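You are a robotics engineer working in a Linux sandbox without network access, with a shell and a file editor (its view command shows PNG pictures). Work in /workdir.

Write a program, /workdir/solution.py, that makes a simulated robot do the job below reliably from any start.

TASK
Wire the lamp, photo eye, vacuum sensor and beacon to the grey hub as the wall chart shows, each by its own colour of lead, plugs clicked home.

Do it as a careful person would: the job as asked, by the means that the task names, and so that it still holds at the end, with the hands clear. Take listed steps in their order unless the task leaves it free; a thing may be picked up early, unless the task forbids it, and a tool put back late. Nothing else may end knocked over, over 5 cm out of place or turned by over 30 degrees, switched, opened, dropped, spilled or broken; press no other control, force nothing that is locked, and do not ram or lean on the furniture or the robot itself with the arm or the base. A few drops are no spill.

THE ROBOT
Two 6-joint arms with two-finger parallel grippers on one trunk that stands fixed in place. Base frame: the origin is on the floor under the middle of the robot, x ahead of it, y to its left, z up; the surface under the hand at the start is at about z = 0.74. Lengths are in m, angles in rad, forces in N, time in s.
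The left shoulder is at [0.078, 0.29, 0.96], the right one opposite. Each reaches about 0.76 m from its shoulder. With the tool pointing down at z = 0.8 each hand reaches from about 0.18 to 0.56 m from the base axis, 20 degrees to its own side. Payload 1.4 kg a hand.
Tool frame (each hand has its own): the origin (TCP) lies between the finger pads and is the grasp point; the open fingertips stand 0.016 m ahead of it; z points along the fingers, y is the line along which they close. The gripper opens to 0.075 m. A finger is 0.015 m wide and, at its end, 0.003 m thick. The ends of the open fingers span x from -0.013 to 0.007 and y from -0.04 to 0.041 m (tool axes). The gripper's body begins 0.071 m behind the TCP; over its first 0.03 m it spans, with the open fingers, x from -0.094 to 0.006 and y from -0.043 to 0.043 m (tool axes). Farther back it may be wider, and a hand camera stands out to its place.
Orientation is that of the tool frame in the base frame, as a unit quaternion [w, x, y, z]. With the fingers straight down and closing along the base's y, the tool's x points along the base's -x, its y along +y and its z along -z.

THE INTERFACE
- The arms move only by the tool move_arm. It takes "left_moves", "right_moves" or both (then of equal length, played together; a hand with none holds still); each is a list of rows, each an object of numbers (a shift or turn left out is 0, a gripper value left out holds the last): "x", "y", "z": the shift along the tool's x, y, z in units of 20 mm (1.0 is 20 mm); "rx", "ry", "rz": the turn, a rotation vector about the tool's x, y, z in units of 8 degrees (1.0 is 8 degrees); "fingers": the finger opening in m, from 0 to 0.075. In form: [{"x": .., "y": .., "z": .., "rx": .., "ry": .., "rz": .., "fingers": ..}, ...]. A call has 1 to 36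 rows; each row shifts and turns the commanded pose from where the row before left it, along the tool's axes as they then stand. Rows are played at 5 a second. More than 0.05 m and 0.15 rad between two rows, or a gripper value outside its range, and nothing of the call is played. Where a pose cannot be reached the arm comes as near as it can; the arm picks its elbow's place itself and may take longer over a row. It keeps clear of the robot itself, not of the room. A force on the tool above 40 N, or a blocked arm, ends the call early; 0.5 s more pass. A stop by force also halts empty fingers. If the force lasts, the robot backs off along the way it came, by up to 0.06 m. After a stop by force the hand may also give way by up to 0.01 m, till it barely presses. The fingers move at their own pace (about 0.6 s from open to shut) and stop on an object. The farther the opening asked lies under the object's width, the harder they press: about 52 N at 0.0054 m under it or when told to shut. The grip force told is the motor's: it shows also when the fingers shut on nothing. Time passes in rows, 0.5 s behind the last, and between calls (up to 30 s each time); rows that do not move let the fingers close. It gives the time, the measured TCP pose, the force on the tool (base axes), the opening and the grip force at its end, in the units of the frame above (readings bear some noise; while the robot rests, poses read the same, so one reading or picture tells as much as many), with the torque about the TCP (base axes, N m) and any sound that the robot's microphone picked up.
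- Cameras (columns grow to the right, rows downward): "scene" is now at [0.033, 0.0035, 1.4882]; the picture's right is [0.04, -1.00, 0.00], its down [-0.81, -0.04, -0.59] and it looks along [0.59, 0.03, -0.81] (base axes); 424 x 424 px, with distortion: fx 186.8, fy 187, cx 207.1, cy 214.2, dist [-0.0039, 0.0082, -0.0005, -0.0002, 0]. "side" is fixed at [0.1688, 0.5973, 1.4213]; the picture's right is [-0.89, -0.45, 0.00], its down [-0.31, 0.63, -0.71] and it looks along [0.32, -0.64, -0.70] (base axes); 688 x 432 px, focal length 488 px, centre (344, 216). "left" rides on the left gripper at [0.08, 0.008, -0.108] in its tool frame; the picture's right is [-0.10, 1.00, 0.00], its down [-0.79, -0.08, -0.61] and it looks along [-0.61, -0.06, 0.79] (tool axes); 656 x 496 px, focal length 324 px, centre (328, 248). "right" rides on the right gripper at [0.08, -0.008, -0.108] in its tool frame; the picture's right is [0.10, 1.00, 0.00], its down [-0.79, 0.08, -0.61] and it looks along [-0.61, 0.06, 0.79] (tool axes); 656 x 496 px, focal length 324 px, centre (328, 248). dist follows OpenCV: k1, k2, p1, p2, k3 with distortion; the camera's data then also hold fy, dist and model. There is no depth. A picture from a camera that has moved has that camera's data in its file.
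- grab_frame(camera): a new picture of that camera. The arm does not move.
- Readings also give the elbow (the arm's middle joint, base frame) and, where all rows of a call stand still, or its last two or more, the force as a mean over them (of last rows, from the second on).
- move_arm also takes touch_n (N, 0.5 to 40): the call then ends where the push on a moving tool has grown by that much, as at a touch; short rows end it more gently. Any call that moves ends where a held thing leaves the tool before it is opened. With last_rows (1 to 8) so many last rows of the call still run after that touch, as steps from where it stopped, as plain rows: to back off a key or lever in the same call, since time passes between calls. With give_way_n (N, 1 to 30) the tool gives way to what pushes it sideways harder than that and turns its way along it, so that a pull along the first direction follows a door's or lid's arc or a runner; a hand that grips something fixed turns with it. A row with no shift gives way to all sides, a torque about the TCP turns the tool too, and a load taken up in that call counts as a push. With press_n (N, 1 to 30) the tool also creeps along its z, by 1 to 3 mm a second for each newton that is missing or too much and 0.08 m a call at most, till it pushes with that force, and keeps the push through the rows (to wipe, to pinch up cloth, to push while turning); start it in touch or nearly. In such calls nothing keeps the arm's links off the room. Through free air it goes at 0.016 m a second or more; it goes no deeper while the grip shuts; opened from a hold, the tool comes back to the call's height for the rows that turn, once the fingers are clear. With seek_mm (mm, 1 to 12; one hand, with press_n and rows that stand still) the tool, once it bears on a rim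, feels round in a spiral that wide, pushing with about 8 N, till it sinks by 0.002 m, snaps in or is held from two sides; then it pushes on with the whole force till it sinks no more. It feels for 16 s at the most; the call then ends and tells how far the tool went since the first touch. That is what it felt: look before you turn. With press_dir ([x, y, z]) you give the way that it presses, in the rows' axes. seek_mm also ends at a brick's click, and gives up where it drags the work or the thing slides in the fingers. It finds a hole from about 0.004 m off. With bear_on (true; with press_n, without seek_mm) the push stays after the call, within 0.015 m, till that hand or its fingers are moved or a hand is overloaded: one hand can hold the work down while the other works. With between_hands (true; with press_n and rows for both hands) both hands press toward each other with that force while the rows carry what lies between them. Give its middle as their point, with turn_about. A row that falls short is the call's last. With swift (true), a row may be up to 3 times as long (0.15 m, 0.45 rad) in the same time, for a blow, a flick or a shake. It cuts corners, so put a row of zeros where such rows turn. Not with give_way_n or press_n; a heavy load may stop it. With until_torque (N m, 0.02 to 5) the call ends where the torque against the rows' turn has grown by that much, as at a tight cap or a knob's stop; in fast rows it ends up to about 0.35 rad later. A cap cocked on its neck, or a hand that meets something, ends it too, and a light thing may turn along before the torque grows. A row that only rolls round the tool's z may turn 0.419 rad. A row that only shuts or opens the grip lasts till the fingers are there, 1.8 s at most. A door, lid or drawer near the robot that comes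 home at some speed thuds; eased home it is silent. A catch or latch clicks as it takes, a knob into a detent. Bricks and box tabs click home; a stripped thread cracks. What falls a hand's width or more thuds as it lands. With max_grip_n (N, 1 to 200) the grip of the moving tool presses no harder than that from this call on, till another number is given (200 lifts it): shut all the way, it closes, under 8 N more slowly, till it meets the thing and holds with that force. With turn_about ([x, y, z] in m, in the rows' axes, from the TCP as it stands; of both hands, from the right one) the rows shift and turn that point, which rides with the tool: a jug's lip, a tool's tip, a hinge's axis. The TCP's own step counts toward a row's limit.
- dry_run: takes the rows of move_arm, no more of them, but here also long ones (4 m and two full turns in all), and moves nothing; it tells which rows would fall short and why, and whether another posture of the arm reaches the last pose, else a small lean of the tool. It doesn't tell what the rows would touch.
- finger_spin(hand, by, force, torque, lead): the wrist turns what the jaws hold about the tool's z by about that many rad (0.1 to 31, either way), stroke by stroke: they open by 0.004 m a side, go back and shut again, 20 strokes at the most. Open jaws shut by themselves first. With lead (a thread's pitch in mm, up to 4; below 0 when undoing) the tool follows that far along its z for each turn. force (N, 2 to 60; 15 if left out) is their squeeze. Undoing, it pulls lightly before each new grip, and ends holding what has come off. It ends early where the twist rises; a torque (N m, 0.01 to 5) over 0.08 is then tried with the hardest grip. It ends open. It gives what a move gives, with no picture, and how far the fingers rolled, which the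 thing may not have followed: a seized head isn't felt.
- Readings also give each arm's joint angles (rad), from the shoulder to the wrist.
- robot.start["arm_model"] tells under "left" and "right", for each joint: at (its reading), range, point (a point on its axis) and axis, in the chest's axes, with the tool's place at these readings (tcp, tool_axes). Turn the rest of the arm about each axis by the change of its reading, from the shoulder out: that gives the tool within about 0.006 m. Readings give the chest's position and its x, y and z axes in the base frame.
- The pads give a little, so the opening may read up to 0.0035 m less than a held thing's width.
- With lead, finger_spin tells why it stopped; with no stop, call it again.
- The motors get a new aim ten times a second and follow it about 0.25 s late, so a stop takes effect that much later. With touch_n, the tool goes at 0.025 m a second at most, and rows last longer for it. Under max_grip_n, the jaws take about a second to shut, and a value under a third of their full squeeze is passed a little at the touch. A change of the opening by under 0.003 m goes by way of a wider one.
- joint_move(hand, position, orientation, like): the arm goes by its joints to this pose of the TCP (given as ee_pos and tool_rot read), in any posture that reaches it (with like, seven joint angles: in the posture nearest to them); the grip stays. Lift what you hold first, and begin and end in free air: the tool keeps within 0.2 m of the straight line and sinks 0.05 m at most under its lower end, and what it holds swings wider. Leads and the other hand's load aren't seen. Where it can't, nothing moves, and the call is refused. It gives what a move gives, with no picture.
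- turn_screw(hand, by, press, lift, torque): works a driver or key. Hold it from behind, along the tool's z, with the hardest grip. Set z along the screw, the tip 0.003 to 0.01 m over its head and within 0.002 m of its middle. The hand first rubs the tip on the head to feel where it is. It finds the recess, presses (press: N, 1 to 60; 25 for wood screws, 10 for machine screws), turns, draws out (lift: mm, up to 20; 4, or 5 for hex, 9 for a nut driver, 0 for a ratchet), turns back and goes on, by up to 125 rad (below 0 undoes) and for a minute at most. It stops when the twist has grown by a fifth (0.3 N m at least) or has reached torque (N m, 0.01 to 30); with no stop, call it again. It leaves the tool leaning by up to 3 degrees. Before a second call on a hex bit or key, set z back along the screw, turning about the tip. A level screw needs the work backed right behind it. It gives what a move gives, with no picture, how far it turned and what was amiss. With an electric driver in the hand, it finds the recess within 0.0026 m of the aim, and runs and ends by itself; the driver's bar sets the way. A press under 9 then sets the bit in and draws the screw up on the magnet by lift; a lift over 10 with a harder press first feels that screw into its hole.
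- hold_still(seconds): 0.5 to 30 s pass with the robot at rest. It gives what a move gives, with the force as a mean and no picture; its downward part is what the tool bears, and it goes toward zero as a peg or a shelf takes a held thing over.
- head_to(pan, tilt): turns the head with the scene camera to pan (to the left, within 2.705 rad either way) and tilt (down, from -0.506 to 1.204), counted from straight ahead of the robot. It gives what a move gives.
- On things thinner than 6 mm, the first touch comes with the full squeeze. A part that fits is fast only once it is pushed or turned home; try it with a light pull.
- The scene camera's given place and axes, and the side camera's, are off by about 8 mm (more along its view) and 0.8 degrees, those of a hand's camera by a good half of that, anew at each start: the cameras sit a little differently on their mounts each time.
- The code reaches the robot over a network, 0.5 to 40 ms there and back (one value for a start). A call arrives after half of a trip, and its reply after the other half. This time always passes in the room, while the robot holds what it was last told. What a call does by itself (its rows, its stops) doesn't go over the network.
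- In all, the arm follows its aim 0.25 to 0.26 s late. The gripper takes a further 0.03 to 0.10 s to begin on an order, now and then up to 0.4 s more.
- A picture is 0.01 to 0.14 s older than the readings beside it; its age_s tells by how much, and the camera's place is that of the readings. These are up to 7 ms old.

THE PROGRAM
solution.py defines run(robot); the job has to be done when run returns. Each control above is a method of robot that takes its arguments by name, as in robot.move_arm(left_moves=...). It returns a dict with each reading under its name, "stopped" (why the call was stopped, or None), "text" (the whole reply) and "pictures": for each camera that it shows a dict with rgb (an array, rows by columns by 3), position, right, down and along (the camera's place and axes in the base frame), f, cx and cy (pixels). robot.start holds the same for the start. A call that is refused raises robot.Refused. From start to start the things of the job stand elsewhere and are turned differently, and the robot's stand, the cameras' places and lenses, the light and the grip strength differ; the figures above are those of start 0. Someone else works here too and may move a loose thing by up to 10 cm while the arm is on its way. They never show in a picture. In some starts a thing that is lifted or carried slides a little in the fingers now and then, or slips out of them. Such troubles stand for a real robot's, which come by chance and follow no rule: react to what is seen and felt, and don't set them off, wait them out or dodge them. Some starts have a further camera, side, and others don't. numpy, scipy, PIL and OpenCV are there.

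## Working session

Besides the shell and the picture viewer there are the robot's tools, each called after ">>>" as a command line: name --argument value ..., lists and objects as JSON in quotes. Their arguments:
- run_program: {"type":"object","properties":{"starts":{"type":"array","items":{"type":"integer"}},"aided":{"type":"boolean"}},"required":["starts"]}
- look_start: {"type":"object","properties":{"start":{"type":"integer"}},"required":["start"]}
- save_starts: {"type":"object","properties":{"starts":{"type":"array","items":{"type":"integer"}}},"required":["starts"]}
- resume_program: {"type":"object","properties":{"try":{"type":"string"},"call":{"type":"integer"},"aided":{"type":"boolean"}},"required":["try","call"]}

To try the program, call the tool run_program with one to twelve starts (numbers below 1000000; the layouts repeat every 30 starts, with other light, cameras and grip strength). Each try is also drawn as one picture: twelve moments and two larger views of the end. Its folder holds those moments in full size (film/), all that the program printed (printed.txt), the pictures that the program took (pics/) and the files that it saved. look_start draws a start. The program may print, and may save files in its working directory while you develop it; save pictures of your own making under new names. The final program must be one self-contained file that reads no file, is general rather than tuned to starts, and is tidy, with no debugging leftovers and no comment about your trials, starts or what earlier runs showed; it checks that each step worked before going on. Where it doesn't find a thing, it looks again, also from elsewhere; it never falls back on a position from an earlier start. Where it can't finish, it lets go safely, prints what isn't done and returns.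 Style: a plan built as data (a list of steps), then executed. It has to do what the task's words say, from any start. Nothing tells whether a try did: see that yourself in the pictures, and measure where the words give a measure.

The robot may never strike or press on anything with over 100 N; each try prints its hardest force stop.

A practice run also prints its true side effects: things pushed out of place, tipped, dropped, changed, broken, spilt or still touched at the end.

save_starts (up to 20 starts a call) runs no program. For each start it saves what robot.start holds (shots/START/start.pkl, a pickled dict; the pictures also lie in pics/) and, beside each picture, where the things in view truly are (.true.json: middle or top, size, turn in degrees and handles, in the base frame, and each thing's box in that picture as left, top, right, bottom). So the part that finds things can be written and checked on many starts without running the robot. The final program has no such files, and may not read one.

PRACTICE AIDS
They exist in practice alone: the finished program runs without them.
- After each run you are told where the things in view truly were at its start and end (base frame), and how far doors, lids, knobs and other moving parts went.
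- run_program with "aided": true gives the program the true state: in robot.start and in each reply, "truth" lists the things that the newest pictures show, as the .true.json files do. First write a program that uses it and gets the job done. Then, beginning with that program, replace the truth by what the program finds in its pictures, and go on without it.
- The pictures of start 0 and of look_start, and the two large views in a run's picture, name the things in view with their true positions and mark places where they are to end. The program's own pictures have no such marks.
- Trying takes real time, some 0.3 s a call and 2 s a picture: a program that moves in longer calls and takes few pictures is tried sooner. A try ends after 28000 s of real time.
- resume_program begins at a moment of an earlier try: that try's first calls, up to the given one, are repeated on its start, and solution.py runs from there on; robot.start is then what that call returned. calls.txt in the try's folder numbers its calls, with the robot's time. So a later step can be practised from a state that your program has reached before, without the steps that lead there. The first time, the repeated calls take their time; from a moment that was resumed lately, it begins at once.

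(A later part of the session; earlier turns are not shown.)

View /tmp/m.png

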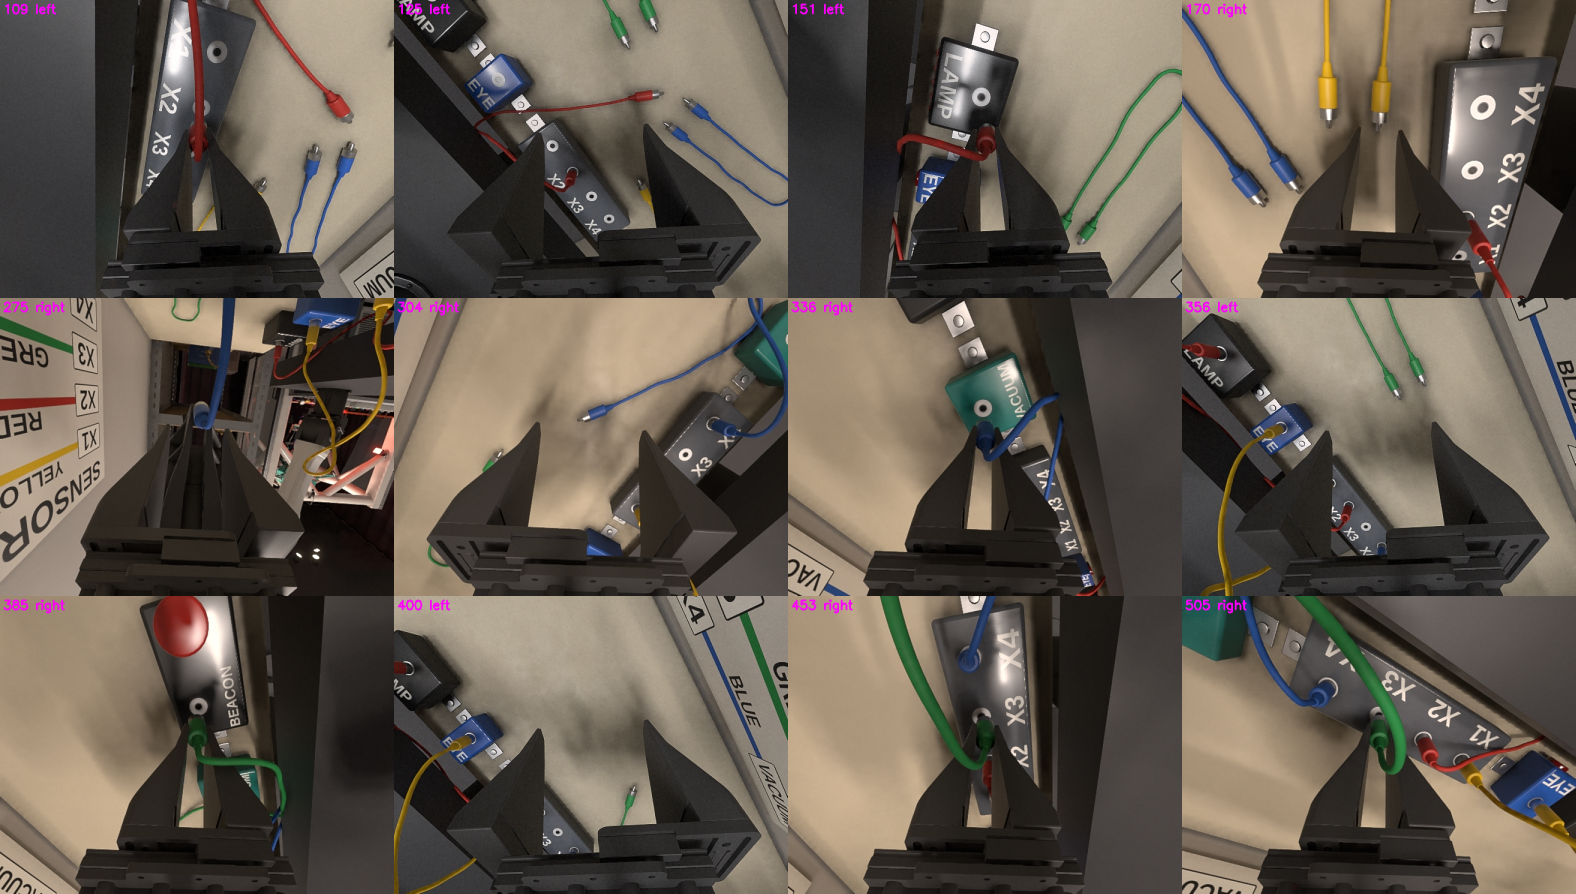

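```bash
cd /workdir && ls && ls dev && wc -l src/*.py && cat src/a_core.py src/c_world.py
```

```text
__pycache__
dev
pics
runs
shots
solution.py
src
src_v1
src_v2
src_v3
src_v4
start0
ba.py
ba0.pkl
ba1.pkl
ba13.pkl
base.py
build.sh
c1.py
cams0.pkl
cr.py
e.py
ed.py
em.py
em2.py
exp.py
f1.py
fing.pkl
fing.py
g1.py
geo.py
h1.py
hook.py
kin.py
lg.sh
lib.py
ls.py
lv.py
mkres.py
mont.py
names.py
o.py
o2.py
obs.py
obs0.pkl
obs1.pkl
obs13.pkl
ov.py
prof.py
pv.py
resume.py
rp.py
rs.py
s1.py
s2.py
s3.py
s4.py
s5.py
se.py
se2.py
se3.py
se4.py
show.py
sm.py
sol.py
st.py
t1.py
t2.py
t3.py
t4.py
tru.py
vis.py
vw.py
w1.py
w2.py
wb.py
wr.py
zoom.py
  198 src/a_core.py
  361 src/b_vision.py
  204 src/c_world.py
  283 src/d_arm.py
  213 src/e_job.py
  547 src/f_job.py
 1806 total
"""Wire the lamp, photo eye, vacuum sensor and beacon to the hub as the wall chart shows.

The plugs lie flat and the sockets face up. So one hand picks a plug up by its front end,
the other takes it from behind and pushes it into its socket until it clicks.
"""
import itertools
import re
from contextlib import suppress
from dataclasses import dataclass, field

import cv2
import numpy as np
from scipy import ndimage
from scipy.spatial.transform import Rotation

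UP = np.array([0.0, 0.0, 1.0])
TABLE = 0.74
COLOURS = ("red", "yellow", "green", "blue")

# A plug is measured along its axis from the middle of its coloured body toward the pin.
BODY_RADIUS, BODY_HALF, PIN_END, PIN_LENGTH = 0.0069, 0.0112, 0.0288, 0.008
SEATED, PLUG_TOP = PIN_END - PIN_LENGTH, 0.048 * UP
RING_RADIUS = 0.0085


class Setback(Exception):
    """A step did not work out and may be tried again."""


class OutOfReach(Setback):
    """The arm has gone only as far as it can."""


# ---------------------------------------------------------------- geometry

def norm(v):
    return np.linalg.norm(v, axis=-1)


def unit(v):
    return v / np.maximum(norm(v), 1e-12)[..., None]


def dot(a, b):
    return (a * b).sum(-1)


def turn(vector):
    return Rotation.from_rotvec(vector).as_matrix()


def rotvec(matrix):
    return Rotation.from_matrix(matrix).as_rotvec()


def apply(R, v):
    return (R @ np.asarray(v)[..., None])[..., 0]


def heading(angle):
    return np.stack([np.cos(angle), np.sin(angle), 0 * angle], -1)


def grid(*axes):
    return [a.ravel() for a in np.meshgrid(*axes, indexing="ij")]


def thinned(points, spacing):
    return points[np.unique(np.round(points[:, :2] / spacing), axis=0, return_index=True)[1]]


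def segment_distance(points, a, b):
    along = np.clip(dot(points - a, b - a) / dot(b - a, b - a), 0, 1)
    return norm(points - a - along[..., None] * (b - a))


def box_distance(points, low, high):
    out = np.maximum(np.subtract(low, points), points - high)
    return norm(np.maximum(out, 0)) + np.minimum(out.max(-1), 0)


# ---------------------------------------------------------------- kinematics

SIDE = {"left": -1, "right": 1}
JOINT_LOW = np.array([-2.583, -1.536, 0.30, -1.536, 0.035, -2.059])
JOINT_HIGH = np.array([3.019, 2.059, 3.054, 1.536, 3.107, 2.059])
UPPER_ARM, FOREARM, WRIST_LINK = 0.264, 0.2523, 0.0739
ELBOW_ZERO, WRIST_ZERO = 1.811, 0.2404
WRIST = np.array([-0.0443, 0.0, -0.1664])
PAD = np.array([-0.0005, 0.0, 0.0105])
OPEN = 0.075
FINGERS_DOWN = np.diag([-1.0, 1.0, -1.0])


def arm_base(hand):
    return np.array([0.06, -0.3 * SIDE[hand], 0.96])


def inverse(hand, p, R):
    """Joint angles for tool poses."""
    side = SIDE[hand]
    wrist = p + R @ WRIST - arm_base(hand)
    azimuth = np.arctan2(wrist[..., 1], wrist[..., 0])
    out, x, z = heading(azimuth), R[..., 0], R[..., 2]
    pitch = np.arctan2(-z[..., 2], dot(z, out))
    swing = np.arcsin(np.clip(dot(z, np.cross(UP, out)), -1, 1))
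    r = dot(wrist, out) - 0.02 - WRIST_LINK * np.cos(pitch)
    h = wrist[..., 2] + WRIST_LINK * np.sin(pitch)
    d, rise = np.hypot(r, h), np.arctan2(h, r)
    upper, lower = (np.arccos(np.clip((a * a + d * d - b * b) / (2 * a * d), -1, 1))
                    for a, b in ((UPPER_ARM, FOREARM), (FOREARM, UPPER_ARM)))
    shoulder = np.pi / 2 - rise - upper
    level = -out * np.sin(pitch)[..., None] - UP * np.cos(pitch)[..., None]
    roll = np.arctan2(dot(np.cross(level, x), z), dot(level, x))
    return np.stack([side * azimuth, shoulder, lower - rise - shoulder + ELBOW_ZERO,
                     pitch - lower + rise - WRIST_ZERO, np.pi / 2 - side * swing, side * roll], -1)


def chain(hand, q):
    """Tool position and axes, and a point on each joint's axis with that axis."""
    side = SIDE[hand]
    out = heading(side * q[..., 0])
    across = np.cross(UP, out)
    _, q2, q3, q4, q5, q6 = np.moveaxis(q[..., None], -2, 0)

    def ray(dip):
        return out * np.cos(dip) - UP * np.sin(dip)

    slope = q2 + q3 - ELBOW_ZERO
    pitch, swing, roll = slope + q4 + WRIST_ZERO, side * (np.pi / 2 - q5), side * q6
    base = arm_base(hand) + 0 * out
    shoulder = base + 0.02 * out
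    elbow = shoulder + UPPER_ARM * ray(q2 - np.pi / 2)
    cuff = elbow + FOREARM * ray(slope)
    wrist = cuff + WRIST_LINK * ray(pitch)
    z = ray(pitch) * np.cos(swing) + across * np.sin(swing)
    level = ray(pitch + np.pi / 2)
    x = level * np.cos(roll) + np.cross(z, level) * np.sin(roll)
    R = np.stack([x, np.cross(z, x), z], -1)
    points = np.stack([base, shoulder, elbow, cuff, wrist, wrist], -2)
    axes = np.stack([side * UP + 0 * out, across, across, across, side * level, side * z], -2)
    return wrist - R @ WRIST, R, points, axes


def forward(hand, q):
    return chain(hand, q)[:2]


def joint_margin(q):
    return np.minimum(q - JOINT_LOW, JOINT_HIGH - q).min(-1)


def gravity_torque(hand, q):
    p, R, points, axes = chain(hand, q)
    _, shoulder, elbow, cuff, wrist, _ = np.moveaxis(points, -2, 0)
    masses = (((shoulder + elbow) / 2, 1.0, 1), (elbow, 0.4, 1), ((elbow + cuff) / 2, 0.7, 2),
              (cuff, 0.3, 2), (wrist, 0.4, 3), (p + R @ [-0.035, 0, -0.1], 0.9, 5))
    return sum(dot(np.cross(place[..., None, :] - points, -9.81 * mass * UP), axes) * (np.arange(6) <= link)
               for place, mass, link in masses)


# Balls (x, y, z, radius in the tool frame) that fill one finger and the rest of the hand.
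FINGER_BALLS = np.array([
    [2, 1.3, 13, 3.5], [-4, 1.3, 13, 3.5], [2, 2, 6, 4], [-9, 2, 6, 4], [1, 3, -3, 5], [-16, 3, -2, 5],
    [-1, 4, -14, 7], [-23, 4, -12, 7], [-3, 8, -30, 10], [-20, 8, -30, 10], [-34, 6, -26, 8],
    [-6, 11, -50, 14], [-28, 11, -50, 14], [-48, 9, -42, 11], [-68, 11, -54, 12]]) / 1000
HAND_BALLS = np.array(
    [[x, y, -86, 21] for x in (-78, -44, -10) for y in (-28, 0, 28)]
    + [[-44, 0, -125, 36], [15, 0, -128, 14], [40, 0, -128, 14], [62, 0, -128, 14], [88, 0, -118, 28]]) / 1000
ARM_RADII = [0.06, 0.05, 0.045, 0.045, 0.045, 0.045, 0.04, 0.04]
BALL_RADII = np.r_[FINGER_BALLS[:, 3], FINGER_BALLS[:, 3], HAND_BALLS[:, 3], ARM_RADII]


def hand_balls(width):
    finger = FINGER_BALLS[:, :3] + [0, width / 2, 0]
    return np.vstack([finger, finger * [1, -1, 1], HAND_BALLS[:, :3]])


def arm_balls(hand, q, width):
    p, R, points, axes = chain(hand, q)
    elbow, cuff, wrist = np.moveaxis(points[..., 2:5, :], -2, 0)
    links = [elbow + (cuff - elbow) * t for t in np.linspace(0, 1, 6)]
    links += [wrist, wrist - 0.045 * SIDE[hand] * axes[..., 4, :]]
    return np.concatenate([p[..., None, :] + hand_balls(width) @ np.swapaxes(R, -1, -2), np.stack(links, -2)], -2)


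def gaps_between(mine, theirs):
    """The gap between each ball of one arm and the other arm."""
    squares = dot(mine, mine)[..., None] + dot(theirs, theirs)[..., None, :] - 2 * mine @ np.swapaxes(theirs, -1, -2)
    return (np.sqrt(abs(squares)) - BALL_RADII).min(-1) - BALL_RADII


def grasp_axes(axis, closing, angle):
    """Tool axes that close along `closing`, with `axis` turned by `angle` from z toward x."""
    angle = np.asarray(angle)[..., None]
    third = np.cross(closing, axis)
    z = axis * np.cos(angle) - third * np.sin(angle)
    return np.stack([np.cross(closing, z), closing + 0 * z, z], -1)


# ---------------------------------------------------------------- the bench

# The bolted row, from the hub's middle: each socket's offset along y and its height over the table.
ROW = {"lamp": (0.3, 0.04), "eye": (0.185, 0.04), "X1": (0.075, 0.0325), "X2": (0.025, 0.0325),
       "X3": (-0.025, 0.0325), "X4": (-0.075, 0.0325), "vacuum": (-0.19, 0.0365), "beacon": (-0.307, 0.0305)}
# How far the housing under a socket reaches to the right and to the left.
HOUSINGS = {"lamp": (0.04, 0.04), "eye": (0.023, 0.023), "X2": (0.126, 0.076), "vacuum": (0.034, 0.034),
            "beacon": (0.086, 0.036)}
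TOWER = np.array([-0.012, -0.055, 0.0])
WALL_BEHIND, EDGE_BEFORE = 0.305, 0.07
PLATFORM_EDGE = np.array([0.158, 0.0, 0.85])
PLATFORM = ([-0.3, -0.445, 0.785], PLATFORM_EDGE + [0.005, 0.445, 0.008])
HEAD_POLE = ([-0.1, -0.07, 0.8], [0.08, 0.07, 1.7])
TRAVEL_FLOOR, OVER_LEADS = 0.8, 0.87
LEAD_REACH, LOOP_LENGTH = 0.29, 0.37


class Calibration:
    """Estimates the sockets' places together with each arm's errors from sightings of the rings.

    An arm has six joint offsets, six sags under load, a shift of its tool and a turn of its camera.
    """

    ARM_MEAN = np.r_[[0] * 9, [0.01] * 3, [0] * 6]
    ARM_SPREAD = np.r_[[0.035] * 6, 1e-5, 0.002, 0.003, 0.01, 0.015, 0.03, [0.0015] * 3, [0.003] * 3]
    JOINT_PLAY, PIXEL_NOISE = 0.0025, 0.4
    PART = {"left": slice(0, 18), "right": slice(18, 36)}

    def __init__(self):
        row = np.array([[0.33, 0.04 + y, TABLE + z] for y, z in ROW.values()])
        swing = np.cross(UP, row - row.mean(0)).ravel()
        self.spread = np.diag(np.r_[self.ARM_SPREAD, self.ARM_SPREAD, [0.002, 0.002, 0.0015] * len(ROW)] ** 2)
        self.spread[36:, 36:] += np.tile(np.diag([0.12, 0.1, 0.001]) ** 2, (len(ROW), len(ROW)))
        self.spread[36:, 36:] += 0.02 ** 2 * np.outer(swing, swing)
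        self.prior = np.r_[self.ARM_MEAN, self.ARM_MEAN, row.ravel()]
        self.prior_weight = np.linalg.inv(self.spread)
        self.state = self.prior.copy()
        self.mounts = {hand: nominal_mount(hand) for hand in SIDE}
        self.sightings = []

    @property
    def sockets(self):
        return dict(zip(ROW, self.state[36:].reshape(-1, 3)))

    def joint_error(self, hand, q):
        errors = self.state[self.PART[hand]]
        return errors[:6] + errors[6:12] * gravity_torque(hand, q)

    def tool_shift(self, hand):
        return self.state[self.PART[hand]][12:15]

    def poses(self, hand, q, state):
        """The true poses of the tool and its camera at these joint readings."""
        errors = state[..., self.PART[hand]]
        p, R = forward(hand, q + errors[..., :6] + errors[..., 6:12] * gravity_torque(hand, q))
        p, carrier = p + apply(R, errors[..., 12:15]), R @ turn(errors[..., 15:])
        return (p, R), (p + carrier @ self.mounts[hand][0], carrier @ self.mounts[hand][1])

    def predict(self, hand, q, focal):
        """Where the rings show from the picture's middle, how that varies with the state, and its noise."""
        states = self.state + 1e-6 * np.eye(len(self.state) + 1, len(self.state), -1)
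        place, axes = self.poses(hand, q, states)[1]
        local = (states[:, 36:].reshape(len(states), -1, 3) - place[:, None]) @ axes
        pixels = (focal * local[..., :2] / np.maximum(local[..., 2:], 0.02)).reshape(len(states), -1)
        J = (pixels[1:] - pixels[0]).T / 1e-6
        play = self.JOINT_PLAY * J[:, self.PART[hand]][:, :6]
        return pixels[0], J, play @ play.T + self.PIXEL_NOISE ** 2 * np.eye(len(J))

    def match(self, hand, q, view):
        """Tell which ring in the picture is which socket; empty unless one reading is clearly the best."""
        spots = ring_spots(view) - view.middle
        expected, J, noise = self.predict(hand, q, view.focal)
        spread = J @ self.spread @ J.T + noise
        spread += np.diag(2 + 5e-4 * np.diag(spread))

        def surprise(pairs):
            rows = pixel_rows(pairs)
            miss = spots[list(pairs.values())].ravel() - expected[rows]
            return miss @ np.linalg.solve(spread[np.ix_(rows, rows)], miss)

        near = np.flatnonzero(norm(expected.reshape(-1, 2)) < 2 * view.focal)
        options = [pair for pair in itertools.product(near, range(len(spots))) if surprise(dict([pair])) < 16]
        readings = []
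        for seed in options:
            pairs = dict([seed])
            while more := [{**pairs, k: j} for k, j in options if k not in pairs and j not in pairs.values()]:
                grown = min(more, key=surprise)
                if surprise(grown) > surprise(pairs) + 14:
                    break
                pairs = grown
            readings.append((12 * len(pairs) - surprise(pairs), pairs))
        merit, best = max(readings, key=lambda reading: reading[0], default=(0, {}))
        rival = max((other for other, pairs in readings if not pairs.items() & best.items()), default=0)
        return {k: spots[j] for k, j in best.items()} if len(best) >= 3 and merit > rival + 7 else {}

    def add(self, hand, q, focal, rings):
        self.sightings.append((hand, q, focal, pixel_rows(rings), np.ravel(list(rings.values()))))
        for _ in range(4 if len(self.sightings) < 25 else 1):
            weight, pull = self.prior_weight.copy(), self.prior_weight @ (self.prior - self.state)
            for *shot, rows, seen in self.sightings:
                expected, J, noise = self.predict(*shot)
                miss, trust = seen - expected[rows], np.linalg.inv(noise[np.ix_(rows, rows)])
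                trust /= np.sqrt(1 + miss @ trust @ miss / (3 * len(rows)))
                weight += J[rows].T @ trust @ J[rows]
                pull += J[rows].T @ trust @ miss
            self.spread = np.linalg.inv(weight)
            self.state = self.state + self.spread @ pull


def pixel_rows(rings):
    return [2 * ring + k for ring in rings for k in (0, 1)]


@dataclass
class Bench:
    """What is known of the bench: the row, the plugs that stand in it, and what was last seen and heard."""
    calibration: Calibration = field(default_factory=Calibration)
    plugged: dict = field(default_factory=dict)
    lying: list = field(default_factory=list)
    views: list = field(default_factory=list)
    heard: set = field(default_factory=set)

    @property
    def sockets(self):
        return self.calibration.sockets

    @property
    def hub(self):
        return (self.sockets["X2"] + self.sockets["X3"]) / 2

    @property
    def standoff(self):
        """How far the row is from the robot's platform."""
        return self.hub[0] - PLATFORM_EDGE[0]

    def housing_distance(self, points, names=HOUSINGS):
        return np.minimum.reduce([box_distance(points - self.sockets[name], [-0.047, -HOUSINGS[name][0], -0.1],
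                                               [0.023, HOUSINGS[name][1], 0]) for name in names])

    def tower_distance(self, points):
        foot = self.sockets["beacon"] + TOWER
        return segment_distance(points, foot, foot + 0.065 * UP) - 0.018

    def plugged_distance(self, points, height=0.04):
        gaps = [segment_distance(points, self.sockets[name], self.sockets[name] + height * UP) for name in self.plugged]
        return np.minimum.reduce(gaps + [np.ones(points.shape[:-1])]) - BODY_RADIUS

    def distance(self, points, travelling=False):
        """How far points are from all that is fixed, the table aside. Travel also keeps over the leads."""
        gaps = [box_distance(points, *PLATFORM), box_distance(points, *HEAD_POLE)]
        gaps += [segment_distance(points - arm_base(hand), -0.11 * UP, 0.03 * UP) - 0.064 for hand in SIDE]
        if not self.calibration.sightings:
            return np.minimum.reduce(gaps + [points[..., 2] - 0.85, 0.51 - points[..., 0], 0.46 - points[..., 1]])
        gaps += [self.hub[0] + WALL_BEHIND - points[..., 0], self.hub[1] + 0.52 - points[..., 1],
                 self.tower_distance(points)]
        if travelling:
            return np.minimum.reduce(gaps + [points[..., 2] - TRAVEL_FLOOR, self.plugged_distance(points, 0.05) - 0.023])
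        return np.minimum.reduce(gaps + [self.housing_distance(points), self.plugged_distance(points)])

    def in_the_open(self, view, places):
        """Whether places are on the table, with nothing coloured that is fixed between them and the camera."""
        sight = places[:, None] + unit(view.place - places)[:, None] * np.arange(-0.01, 0.2, 0.005)[:, None]
        gaps = [self.housing_distance(sight, ("lamp", "eye", "vacuum")) + 0.003,
                self.tower_distance(sight), self.plugged_distance(sight) - 0.003]
        on_table = box_distance((places - self.hub)[:, :2], [-EDGE_BEFORE, -0.58], [WALL_BEHIND + 0.01, 0.47]) < 0
        return on_table & (np.minimum.reduce(gaps).min(1) > 0)

    def plug_places(self, view, colour):
        places = thick_places(view, colour)
        return places[self.in_the_open(view, places)]

    def note(self, view):
        """Bring what is known of the loose plugs up to date, and give those that this view shows."""
        self.views = self.views[-11:] + [view]
        seen = [plug for colour in COLOURS for plug in find_lying(view, colour, self.plug_places(view, colour))]
        kept = [old for old in self.lying if all(norm(old.centre - new.centre) > 0.012 for new in seen)
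                and self.covered(old.centre + 0.004 * CIRCLE, [old.colour]).any()]
        self.lying = []
        for colour in COLOURS:
            loose = 2 - list(self.plugged.values()).count(colour)
            self.lying += [plug for plug in seen + kept if plug.colour == colour][:loose]
        return seen

    def covered(self, points, colours=COLOURS):
        """Whether a lead lay at each of these points when it was last in sight."""
        answer = np.zeros(points.shape[:-1], bool)
        for view in self.views:
            pixels = view.project(points)
            shown = (sample(view.free, pixels, 0) > 0) & (unit(view.place - points)[..., 2] > 0.5)
            answer = np.where(shown, sum(sample(view.mask[colour], pixels, 0) for colour in colours) > 0, answer)
        return answer

    def lying_distance(self, points, apart_from):
        """How far points are from the loose plugs, save the one at the given place."""
        gaps = [segment_distance(points, plug.centre - 0.009 * plug.axis, plug.centre + 0.02 * plug.axis)
                for plug in self.lying if norm(plug.centre - apart_from) > 0.006]
        return np.minimum.reduce(gaps + [np.ones(points.shape[:-1])]) - BODY_RADIUS

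    def within_reach(self, colour, centres, axes):
        """Whether the lead is long enough for its loose plug to be at these poses."""
        fixed = [self.sockets[name] + 0.08 * UP for name, lead in self.plugged.items() if lead == colour]
        return norm(centres - 0.06 * axes - fixed[0]) < LEAD_REACH if fixed else np.ones(centres.shape[:-1], bool)
```

```bash
cd /workdir && cat src/b_vision.py
```

```text
# ---------------------------------------------------------------- pictures

# Hue, its tolerance and the least saturation of each lead, on OpenCV's scales.
HUES = {"red": (2, 8, 115), "yellow": (24, 6, 145), "green": (66, 14, 75), "blue": (110, 8, 105)}
FINGER_OUTLINE = np.array([[7.9, 20.8, -49.6], [6.2, 7.1, -12.3], [5.6, 2.55, 16.25], [4.7, 0.1, 15.75],
                           [-5.5, 0.1, 15.9], [-17.8, 0.05, 1.8], [-43.7, 1.7, -27.4]]) / 1000
FINGER_ROOT = np.array([[6, 1, -12], [8, 24, -70], [8, 3, -70], [-80, 2, -50], [-80, 20, -70]]) / 1000
PLUG_PROFILE = np.array([[-0.035, 0.002], [-0.0231, 0.002], [-0.023, 0.0028], [-BODY_HALF - 1e-4, 0.0044],
                         [-BODY_HALF, BODY_RADIUS], [BODY_HALF, BODY_RADIUS]]).T
# Outline samples: place along the plug, share of the way round to its limb, and rim (front 1, rear -1, none 0).
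PLUG_SAMPLES = np.array(
    [(s, side, 0) for side in (1, -1) for s in np.r_[np.linspace(-0.009, 0.009, 7), np.linspace(-0.021, -0.014, 4)]]
    + [(rim * BODY_HALF, share, rim) for rim in (1, -1) for share in np.linspace(-0.85, 0.85, 11)]).T
CIRCLE = heading(np.arange(36) * np.pi / 18)
LYING_SPREADS = ([0.005, 0.005, 0.002], [0.3, 0.3, 0.03])


@dataclass
class Plug:
    colour: str
    centre: np.ndarray
    axis: np.ndarray

    def moved(self, p, R):
        return Plug(self.colour, p + R @ self.centre, R @ self.axis)

    def seen_from(self, p, R):
        return self.moved(-R.T @ p, R.T)


def nominal_mount(hand):
    side = SIDE[hand]
    axes = [[0.0975 * side, -0.7868, -0.6094], [0.9952, 0.0773 * side, 0.0597 * side], [0, -0.6124, 0.7906]]
    return np.array([0.0798, -0.008 * side, -0.108]), turn(rotvec(axes))


def picture_axes(picture):
    return turn(rotvec(np.transpose([picture["right"], picture["down"], picture["along"]])))


class View:
    """A hand camera's picture, with its place and axes; the grey gripper in it sets the white balance."""

    def __init__(self, picture, place, axes):
        rgb = np.asarray(picture["rgb"], np.float32)
        grey = rgb[-len(rgb) // 9:, rgb.shape[1] // 3:-rgb.shape[1] // 3].mean((0, 1)) + 1
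        self.rgb = np.ascontiguousarray(np.minimum(rgb * np.clip(grey.mean() / grey, 0.85, 1.2), 255), np.uint8)
        self.focal, self.middle = picture["f"], np.array([picture["cx"], picture["cy"]]) - 0.5
        self.place, self.axes = place, axes
        self.free = np.ones(self.rgb.shape[:2], np.uint8)
        self.tool = None
        r, g, b = np.moveaxis(self.rgb.astype(np.float32), 2, 0)
        self.shade = {"dark": -(r + g + b) / 3, "white": np.minimum(r, np.minimum(g, 1.2 * b)), "red": r - 1.25 * g,
                      "yellow": np.minimum(r, g) - 1.35 * b, "green": g - np.maximum(r, b), "blue": b - 1.1 * g}
        hsv = cv2.cvtColor(cv2.GaussianBlur(self.rgb, (0, 0), 0.8), cv2.COLOR_RGB2HSV)
        hue, saturation, value = np.moveaxis(hsv.astype(np.int16), 2, 0)
        self.mask = {}
        for colour, (middle, reach, least) in HUES.items():
            tint = saturation * ((abs((hue - middle + 90) % 180 - 90) < reach) & (value > 25))
            over_gleams = cv2.morphologyEx(np.uint8(tint > least), cv2.MORPH_CLOSE, np.ones((9, 9)))
            self.mask[colour] = over_gleams & (tint > 0.6 * least)

    def project(self, points):
        local = (points - self.place) @ self.axes
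        return local[..., :2] / np.maximum(local[..., 2:], 1e-3) * self.focal + self.middle

    def ray(self, pixels):
        flat = (pixels - self.middle) / self.focal
        return unit(np.concatenate([flat, np.ones_like(flat[..., :1])], -1) @ self.axes.T)

    def on_level(self, pixels, z):
        ray = self.ray(pixels)
        return self.place + ray * (z - self.place[2]) / np.minimum(ray[..., 2:], -1e-3)

    def scale(self, points):
        """Pixels to the metre at these points."""
        return self.focal / np.maximum((points - self.place) @ self.axes[:, 2], 1e-3)

    def shows(self, points):
        return sample(self.free, self.project(points), 0) > 0

    def hide(self, corners):
        hull = cv2.convexHull(np.round(self.project(corners)).astype(np.int32))
        cv2.fillConvexPoly(self.free, hull, 0)
        cv2.polylines(self.free, [hull], True, 0, 3)

    def hide_hand(self, p, R, width):
        self.tool = (p, R)
        tip = np.vstack([FINGER_OUTLINE[1:6], FINGER_ROOT[:1]])
        root = np.vstack([FINGER_OUTLINE[[0, 1, 5, 6]], FINGER_ROOT])
        for part, side in itertools.product((tip, root), (1, -1)):
            self.hide(p + (part + [0, width / 2, 0]) * [1, side, 1] @ R.T)
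        self.hide(p + np.transpose(grid([0.008, -0.09], [-0.052, 0.052], [-0.056, -0.1])) @ R.T)

    def normals(self, points, tangents):
        pixels = self.project(points)
        step = unit(self.project(points + 1e-4 * tangents) - pixels)
        return pixels, step[..., ::-1] * [-1, 1]


def sample(image, pixels, order=1):
    flat = pixels.reshape(-1, 2)
    return ndimage.map_coordinates(image, [flat[:, 1], flat[:, 0]], np.float32, order).reshape(pixels.shape[:-1])


def find_edges(image, pixels, normals, reach):
    """The steepest fall of the image along each normal, and its strength."""
    steps = np.arange(-reach - 1, reach + 1.01, 0.5)
    values = sample(image, pixels[:, None] + normals[:, None] * steps[:, None])
    fall = -ndimage.gaussian_filter1d(values, 1.6, axis=1, order=1, mode="nearest")
    best = fall[:, 1:-1].argmax(1) + 1
    before, peak, after = (fall[np.arange(len(best)), best + k] for k in (-1, 0, 1))
    shift = steps[best] + 0.5 * np.clip(0.5 * (before - after) / (before - 2 * peak + after - 1e-6), -1, 1)
    return pixels + normals * shift[:, None], peak * ((peak >= before) & (peak >= after))


def refine(misfit, x, rounds):
    """Robust least squares; the last len(x) misfits are the prior."""
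    for _ in range(rounds):
        r = misfit(x)
        J = np.stack([(misfit(x + step) - r) / 1e-6 for step in 1e-6 * np.eye(len(x))], 1)
        weights = np.r_[1 / (1 + r[:-len(x)] ** 2 / 4), np.ones(len(x))]
        x = x - np.linalg.solve(J.T @ (J * weights[:, None]), J.T @ (r * weights))
    return x


def finger_edges(width):
    points, tangents = [], []
    for side in (1, -1):
        corners = (FINGER_OUTLINE + [0, width / 2, 0]) * [1, side, 1]
        for a, b, count in zip(corners, corners[1:], (10, 8, 2, 5, 4, 8)):
            points += list(np.linspace(a, b, count + 2)[1:-1])
            tangents += [side * unit(b - a)] * count
    return np.array(points), np.array(tangents)


def fit_mount(hand, shots):
    """Where the camera sits on the hand, from pictures of the fingers, and the share of outline that fits."""
    place, axes = nominal_mount(hand)
    views = [(View(picture, place, axes), *finger_edges(width)) for picture, width in shots]
    x, spread = np.zeros(6), np.repeat([0.0045, 0.005], 3)

    def mount(x):
        for view, _, _ in views:
            view.place, view.axes = place + x[:3], turn(x[3:]) @ axes

    def misfit(x):
        mount(x)
        return np.concatenate([dot(view.project(points) - edges, normals) * 10 / reach
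                               for view, points, edges, normals in found] + [x / spread])

    for reach in (40, 25, 15, 8, 4, 3):
        mount(x)
        found = []
        for view, points, tangents in views:
            pixels, normals = view.normals(points, tangents)
            edges, strength = find_edges(view.shade["dark"], pixels, normals, reach)
            found.append((view, points, edges, normals * (strength > 2)[:, None]))
        x = refine(misfit, x, 4)
    rest = misfit(x)[:-6]
    return (place + x[:3], turn(x[3:]) @ axes), np.mean((abs(rest) < 2) & (rest != 0))


def ring_spots(view):
    """Pixels where a bright disc has a dark hole in its middle."""
    spots = []
    for level in range(60, 230, 12):
        bright = (view.shade["white"] > level).astype(np.uint8)
        contours, tree = cv2.findContours(bright, cv2.RETR_CCOMP, cv2.CHAIN_APPROX_NONE)
        for index, hole in enumerate(contours):
            parent = tree[0, index, 3]
            if parent < 0 or len(hole) < 8 or not 20 < len(contours[parent]) < 250:
                continue
            middle, size, _ = cv2.fitEllipse(contours[parent])
            area = cv2.contourArea(contours[parent])
            if (abs(area - np.pi * size[0] * size[1] / 4) < 0.04 * area
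                    and norm(hole[:, 0].mean(0) - middle) < 0.08 * max(size)
                    and 0.06 * area < cv2.contourArea(hole) < 0.4 * area
                    and all(norm(spot - middle) > 4 for spot in spots)):
                spots.append(np.array(middle))
    return np.reshape(spots, (-1, 2))


def find_ring(view, guess, span):
    """The middle of a socket's white ring within `span` of the guess, or None."""
    if view.shows(guess + RING_RADIUS * CIRCLE).mean() < 0.5 or unit(view.place - guess)[2] < 0.35:
        return None
    white = view.shade["white"]
    steps = np.arange(-span, span + 1e-4, 0.001)
    tries = guess + np.transpose(grid(steps, steps, [0]))
    inner, outer = (sample(white, view.project(tries[:, None] + (RING_RADIUS + d) * CIRCLE)) for d in (-0.001, 0.001))
    start = centre = tries[np.tanh(5 * (inner - outer) / (inner + outer + 10)).mean(1).argmax()]

    def misfit(x):
        return np.r_[4 * dot(view.project(x + RING_RADIUS * CIRCLE) - edges, normals)[good], (x - start) / 0.006]

    for reach in (3, 2):
        pixels, normals = view.normals(centre + RING_RADIUS * CIRCLE, np.cross(UP, CIRCLE))
        edges, strength = find_edges(white, pixels, normals, reach)
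        good = (strength > max(2, 0.3 * np.median(strength))) & (sample(view.free, edges, 0) > 0)
        centre = refine(misfit, centre, 3)
    if (abs(misfit(centre)[:-3]) < 2).sum() < 0.55 * len(CIRCLE) or norm(centre - start) > 0.07 * norm(view.place - start):
        return None
    return view.on_level(view.project(centre), guess[2])


def plug_outline(view, centre, axis):
    """Pixels on the outline of the coloured part of plugs, with their outward normals."""
    along, share, rim = PLUG_SAMPLES
    centre, axis = centre[..., None, :], axis[..., None, :]
    ahead = dot(view.place - centre, axis)
    toward = view.place - centre - axis * ahead[..., None]
    limb = np.arccos(BODY_RADIUS / np.maximum(norm(toward), BODY_RADIUS))
    angle = np.where((rim < 0) & (ahead < -BODY_HALF), np.pi + share * (np.pi - limb), share * limb)[..., None]
    radial = np.cos(angle) * unit(toward) + np.sin(angle) * np.cross(axis, unit(toward))
    points = centre + along[:, None] * axis + np.interp(along, *PLUG_PROFILE)[:, None] * radial
    pixels, normals = view.normals(points, np.where(rim[:, None] == 0, axis, np.cross(axis, radial)))
    outward = view.project(points + 1e-4 * np.where(rim[:, None] == 0, radial, rim[:, None] * axis)) - pixels
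    return pixels, normals * np.sign(dot(normals, outward))[..., None]


def plug_covers(view, centre, axis, pixels):
    depths = norm(centre - view.place) + np.linspace(-0.035, 0.035, 71)
    points = view.place - centre + view.ray(pixels)[:, None] * depths[:, None]
    along = points @ axis
    return (dot(points, points) - along ** 2 < np.interp(along, *PLUG_PROFILE, left=0, right=0) ** 2).any(1)


def plug_scores(view, colour, centres, axes, slack):
    """How much of each outline has the lead's colour just inside it and not just outside."""
    pixels, normals = plug_outline(view, centres, axes)
    step = normals * slack * view.scale(centres)[..., None, None]
    inside, outside = sample(view.mask[colour], pixels - step), sample(view.mask[colour], pixels + step)
    return np.where(sample(view.free, pixels - step, 0) > 0, inside - outside, 0.4).mean(-1)


def fit_plug(view, start, prior, frame, place_spread, axis_spread):
    """Fit the outline, from `start`, with the spreads of `prior` given along the frame's axes.

    Gives the plug and the share of its visible outline that fits.
    """
    spread = np.r_[place_spread, axis_spread]

    def pose(x):
        return prior.centre + frame @ x[:3], unit(prior.axis + frame @ x[3:])

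    def misfit(x):
        return np.r_[dot(plug_outline(view, *pose(x))[0] - edges, normals)[good] * 4 / reach, x / spread]

    x = np.r_[(start.centre - prior.centre) @ frame, (start.axis - prior.axis) @ frame]
    for reach in (5, 3, 2):
        pixels, normals = plug_outline(view, *pose(x))
        edges, strength = find_edges(view.shade[prior.colour], pixels, normals, reach)
        visible = ~plug_covers(view, *pose(x), pixels + 1.5 * normals) & (sample(view.free, pixels - normals, 0) > 0)
        good = visible & (strength > 1.0)
        x = refine(misfit, x, 2)
    return Plug(prior.colour, *pose(x)), (abs(misfit(x)[:-6]) < 2).sum() / max(visible.sum(), 16)


def track_plug(view, expected, reach, swing, place_spread, axis_spread):
    """Find a plug near where it is expected, turned about the vertical by up to `swing`, and tell how well it fits."""
    steps = np.arange(-reach, reach + 1e-4, 0.001)
    shifts = np.transpose(grid(steps, steps, [0])) @ view.axes.T
    angles = np.arange(-swing, swing + 1e-4, 0.1)
    axes = turn(np.outer(angles, UP)) @ expected.axis
    scores = np.array([plug_scores(view, expected.colour, expected.centre + shifts, axis, 0.0013) for axis in axes])
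    k, j = np.unravel_index(np.argmax(scores - 8 * norm(shifts) - 0.2 * abs(angles)[:, None]), scores.shape)
    guess = Plug(expected.colour, expected.centre + shifts[j], axes[k])
    plug, share = fit_plug(view, guess, expected, np.eye(3), place_spread, axis_spread)
    return plug, share * (scores[k, j] > 0.2 and scores[k, j] + share > 0.95)


def stands_at(view, colour, socket):
    body = socket + 0.003 * CIRCLE + np.linspace(0.016, 0.028, 5)[:, None, None] * UP
    return sample(view.mask[colour] & view.free, view.project(body)).mean() > 0.5


def thick_places(view, colour):
    """Places on the table in front of which this colour shows about as thick as a plug."""
    thickness = cv2.distanceTransform(view.mask[colour] & view.free, cv2.DIST_L2, 5)
    rows, columns = np.nonzero(thickness > 2.5)
    places = view.on_level(np.c_[columns, rows], TABLE + BODY_RADIUS)
    ratio = thickness[rows, columns] / (BODY_RADIUS * view.scale(places))
    return thinned(places[(ratio > 0.7) & (ratio < 2.2) & (unit(view.place - places)[:, 2] > 0.4)], 0.002)


def find_lying(view, colour, seeds):
    """Plugs of one colour that lie flat on the table at some of these places."""
    if not len(seeds):
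        return []
    scores = np.array([plug_scores(view, colour, seeds, axis, 0.0016) for axis in CIRCLE])
    best, plugs = scores.max(0), []
    while best.max() > 0.45:
        index = best.argmax()
        guesses = [Plug(colour, seeds[index], way * CIRCLE[scores[:, index].argmax()]) for way in (1, -1)]
        fits = [fit_plug(view, guess, guess, np.eye(3), *LYING_SPREADS) for guess in guesses]
        merits = [share + plug_scores(view, colour, plug.centre, plug.axis, 0.0016) for plug, share in fits]
        plug = fits[np.argmax(merits)][0]
        if max(merits) > 1.2 and all(norm(plug.centre - other.centre) > 0.011 for other in plugs):
            plugs.append(plug)
        best[norm(seeds - seeds[index]) < 0.011] = 0
    return plugs


def find_cable(view, colour):
    """Places on the table where a lead runs straight with nothing beside it, and its directions there."""
    mask = view.mask[colour] & view.free
    thickness = cv2.distanceTransform(mask, cv2.DIST_L2, 5)
    rows, columns = np.nonzero((thickness > 1) & (thickness >= cv2.dilate(thickness, None)))
    places = thinned(view.on_level(np.c_[columns, rows], TABLE + 0.004), 0.008)
    places = places[unit(view.place - places)[:, 2] > 0.7]
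    runs = places[:, None, None] + CIRCLE[:18, None] * np.linspace(-0.012, 0.012, 9)[:, None]
    depth = sample(thickness, view.project(runs)).min(-1)
    directions = CIRCLE[depth.argmax(1)]
    along, across = grid([-0.006, 0, 0.006], np.r_[-16:-5:2, 6:17:2] / 1000)
    flanks = places[:, None] + directions[:, None] * along[:, None] + np.cross(UP, directions)[:, None] * across[:, None]
    good = (depth.max(1) > 0.5) & (sample(sum(view.mask.values()), view.project(flanks), 0).mean(1) < 0.04)
    return places[good], directions[good]


def lettering(ink):
    """Writing, without the frame round it, cut to its bounds and blurred, as a vector of unit length."""
    _, parts, bounds, _ = cv2.connectedComponentsWithStats(np.uint8(ink > 0.5 * ink.max()))
    letters = np.isin(parts, np.flatnonzero((bounds[:, 3] > 10) & (bounds[:, 3] < 0.85 * len(ink))))
    x, y, width, height = cv2.boundingRect(np.uint8(letters))
    pattern = cv2.resize(np.float32(ink[y:y + height + 1, x:x + width + 1]), (96, 24), interpolation=cv2.INTER_AREA)
    pattern = cv2.GaussianBlur(pattern, (0, 0), 1.5).ravel()
    return unit(pattern - pattern.mean())


def likeness(ink, word):
    """How much some writing looks like the word."""
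    drawn = [cv2.putText(np.zeros((80, 400), np.uint8), word.upper(), (10, 60), font, 2, 255, 6)
             for font in (cv2.FONT_HERSHEY_SIMPLEX, cv2.FONT_HERSHEY_COMPLEX)]
    return np.mean([lettering(pattern) @ lettering(ink) for pattern in drawn])


def chart_labels(view, middle, colour):
    """The writing at the two ends of the wall chart's line of this colour, if all of it shows."""
    rise, left = np.mgrid[0.2:-0.2:-0.001, 0.3:-0.3:-0.001]
    wall = middle + np.stack([0 * left, left, rise], -1)
    tinted = np.uint8(sample(view.mask[colour], view.project(wall), 0))
    count, parts = cv2.connectedComponents(cv2.morphologyEx(tinted, cv2.MORPH_OPEN, np.ones((3, 21))))
    for line in (wall[parts == k] for k in range(1, count)):
        along = np.linalg.eigh(np.cov(line.T))[1][:, -1]
        along, length = -along * np.sign(along[1]), np.ptp(line @ along)
        down = np.linspace(-0.11, 0.11, 38)[:, None, None] * np.cross([1, 0, 0], along)
        labels = [view.project(line.mean(0) + length * (down + np.arange(start, end, 0.006)[:, None] * along))
                  for start, end in ((-0.87, -0.53), (0.53, 1.29))]
        if 0.14 < length < 0.2 and abs(along[2]) < 0.15 and all(sample(view.free, label, 0).all() for label in labels):
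            inks = [sample(view.shade["dark"], label) for label in labels]
            yield [np.maximum(ink - np.percentile(ink, 20), 0) for ink in inks]


def read_words(labels, words):
    """Tell which of the words each label is, from some pictures of each; None unless that is clear."""
    scores = [{word: np.mean([likeness(ink, word) for ink in inks]) for word in words} for inks in labels]
    readings = sorted((sum(map(dict.get, scores, order)), order) for order in itertools.permutations(words))
    return readings[-1][1] if readings[-1][0] > readings[-2][0] + 0.1 else None
```

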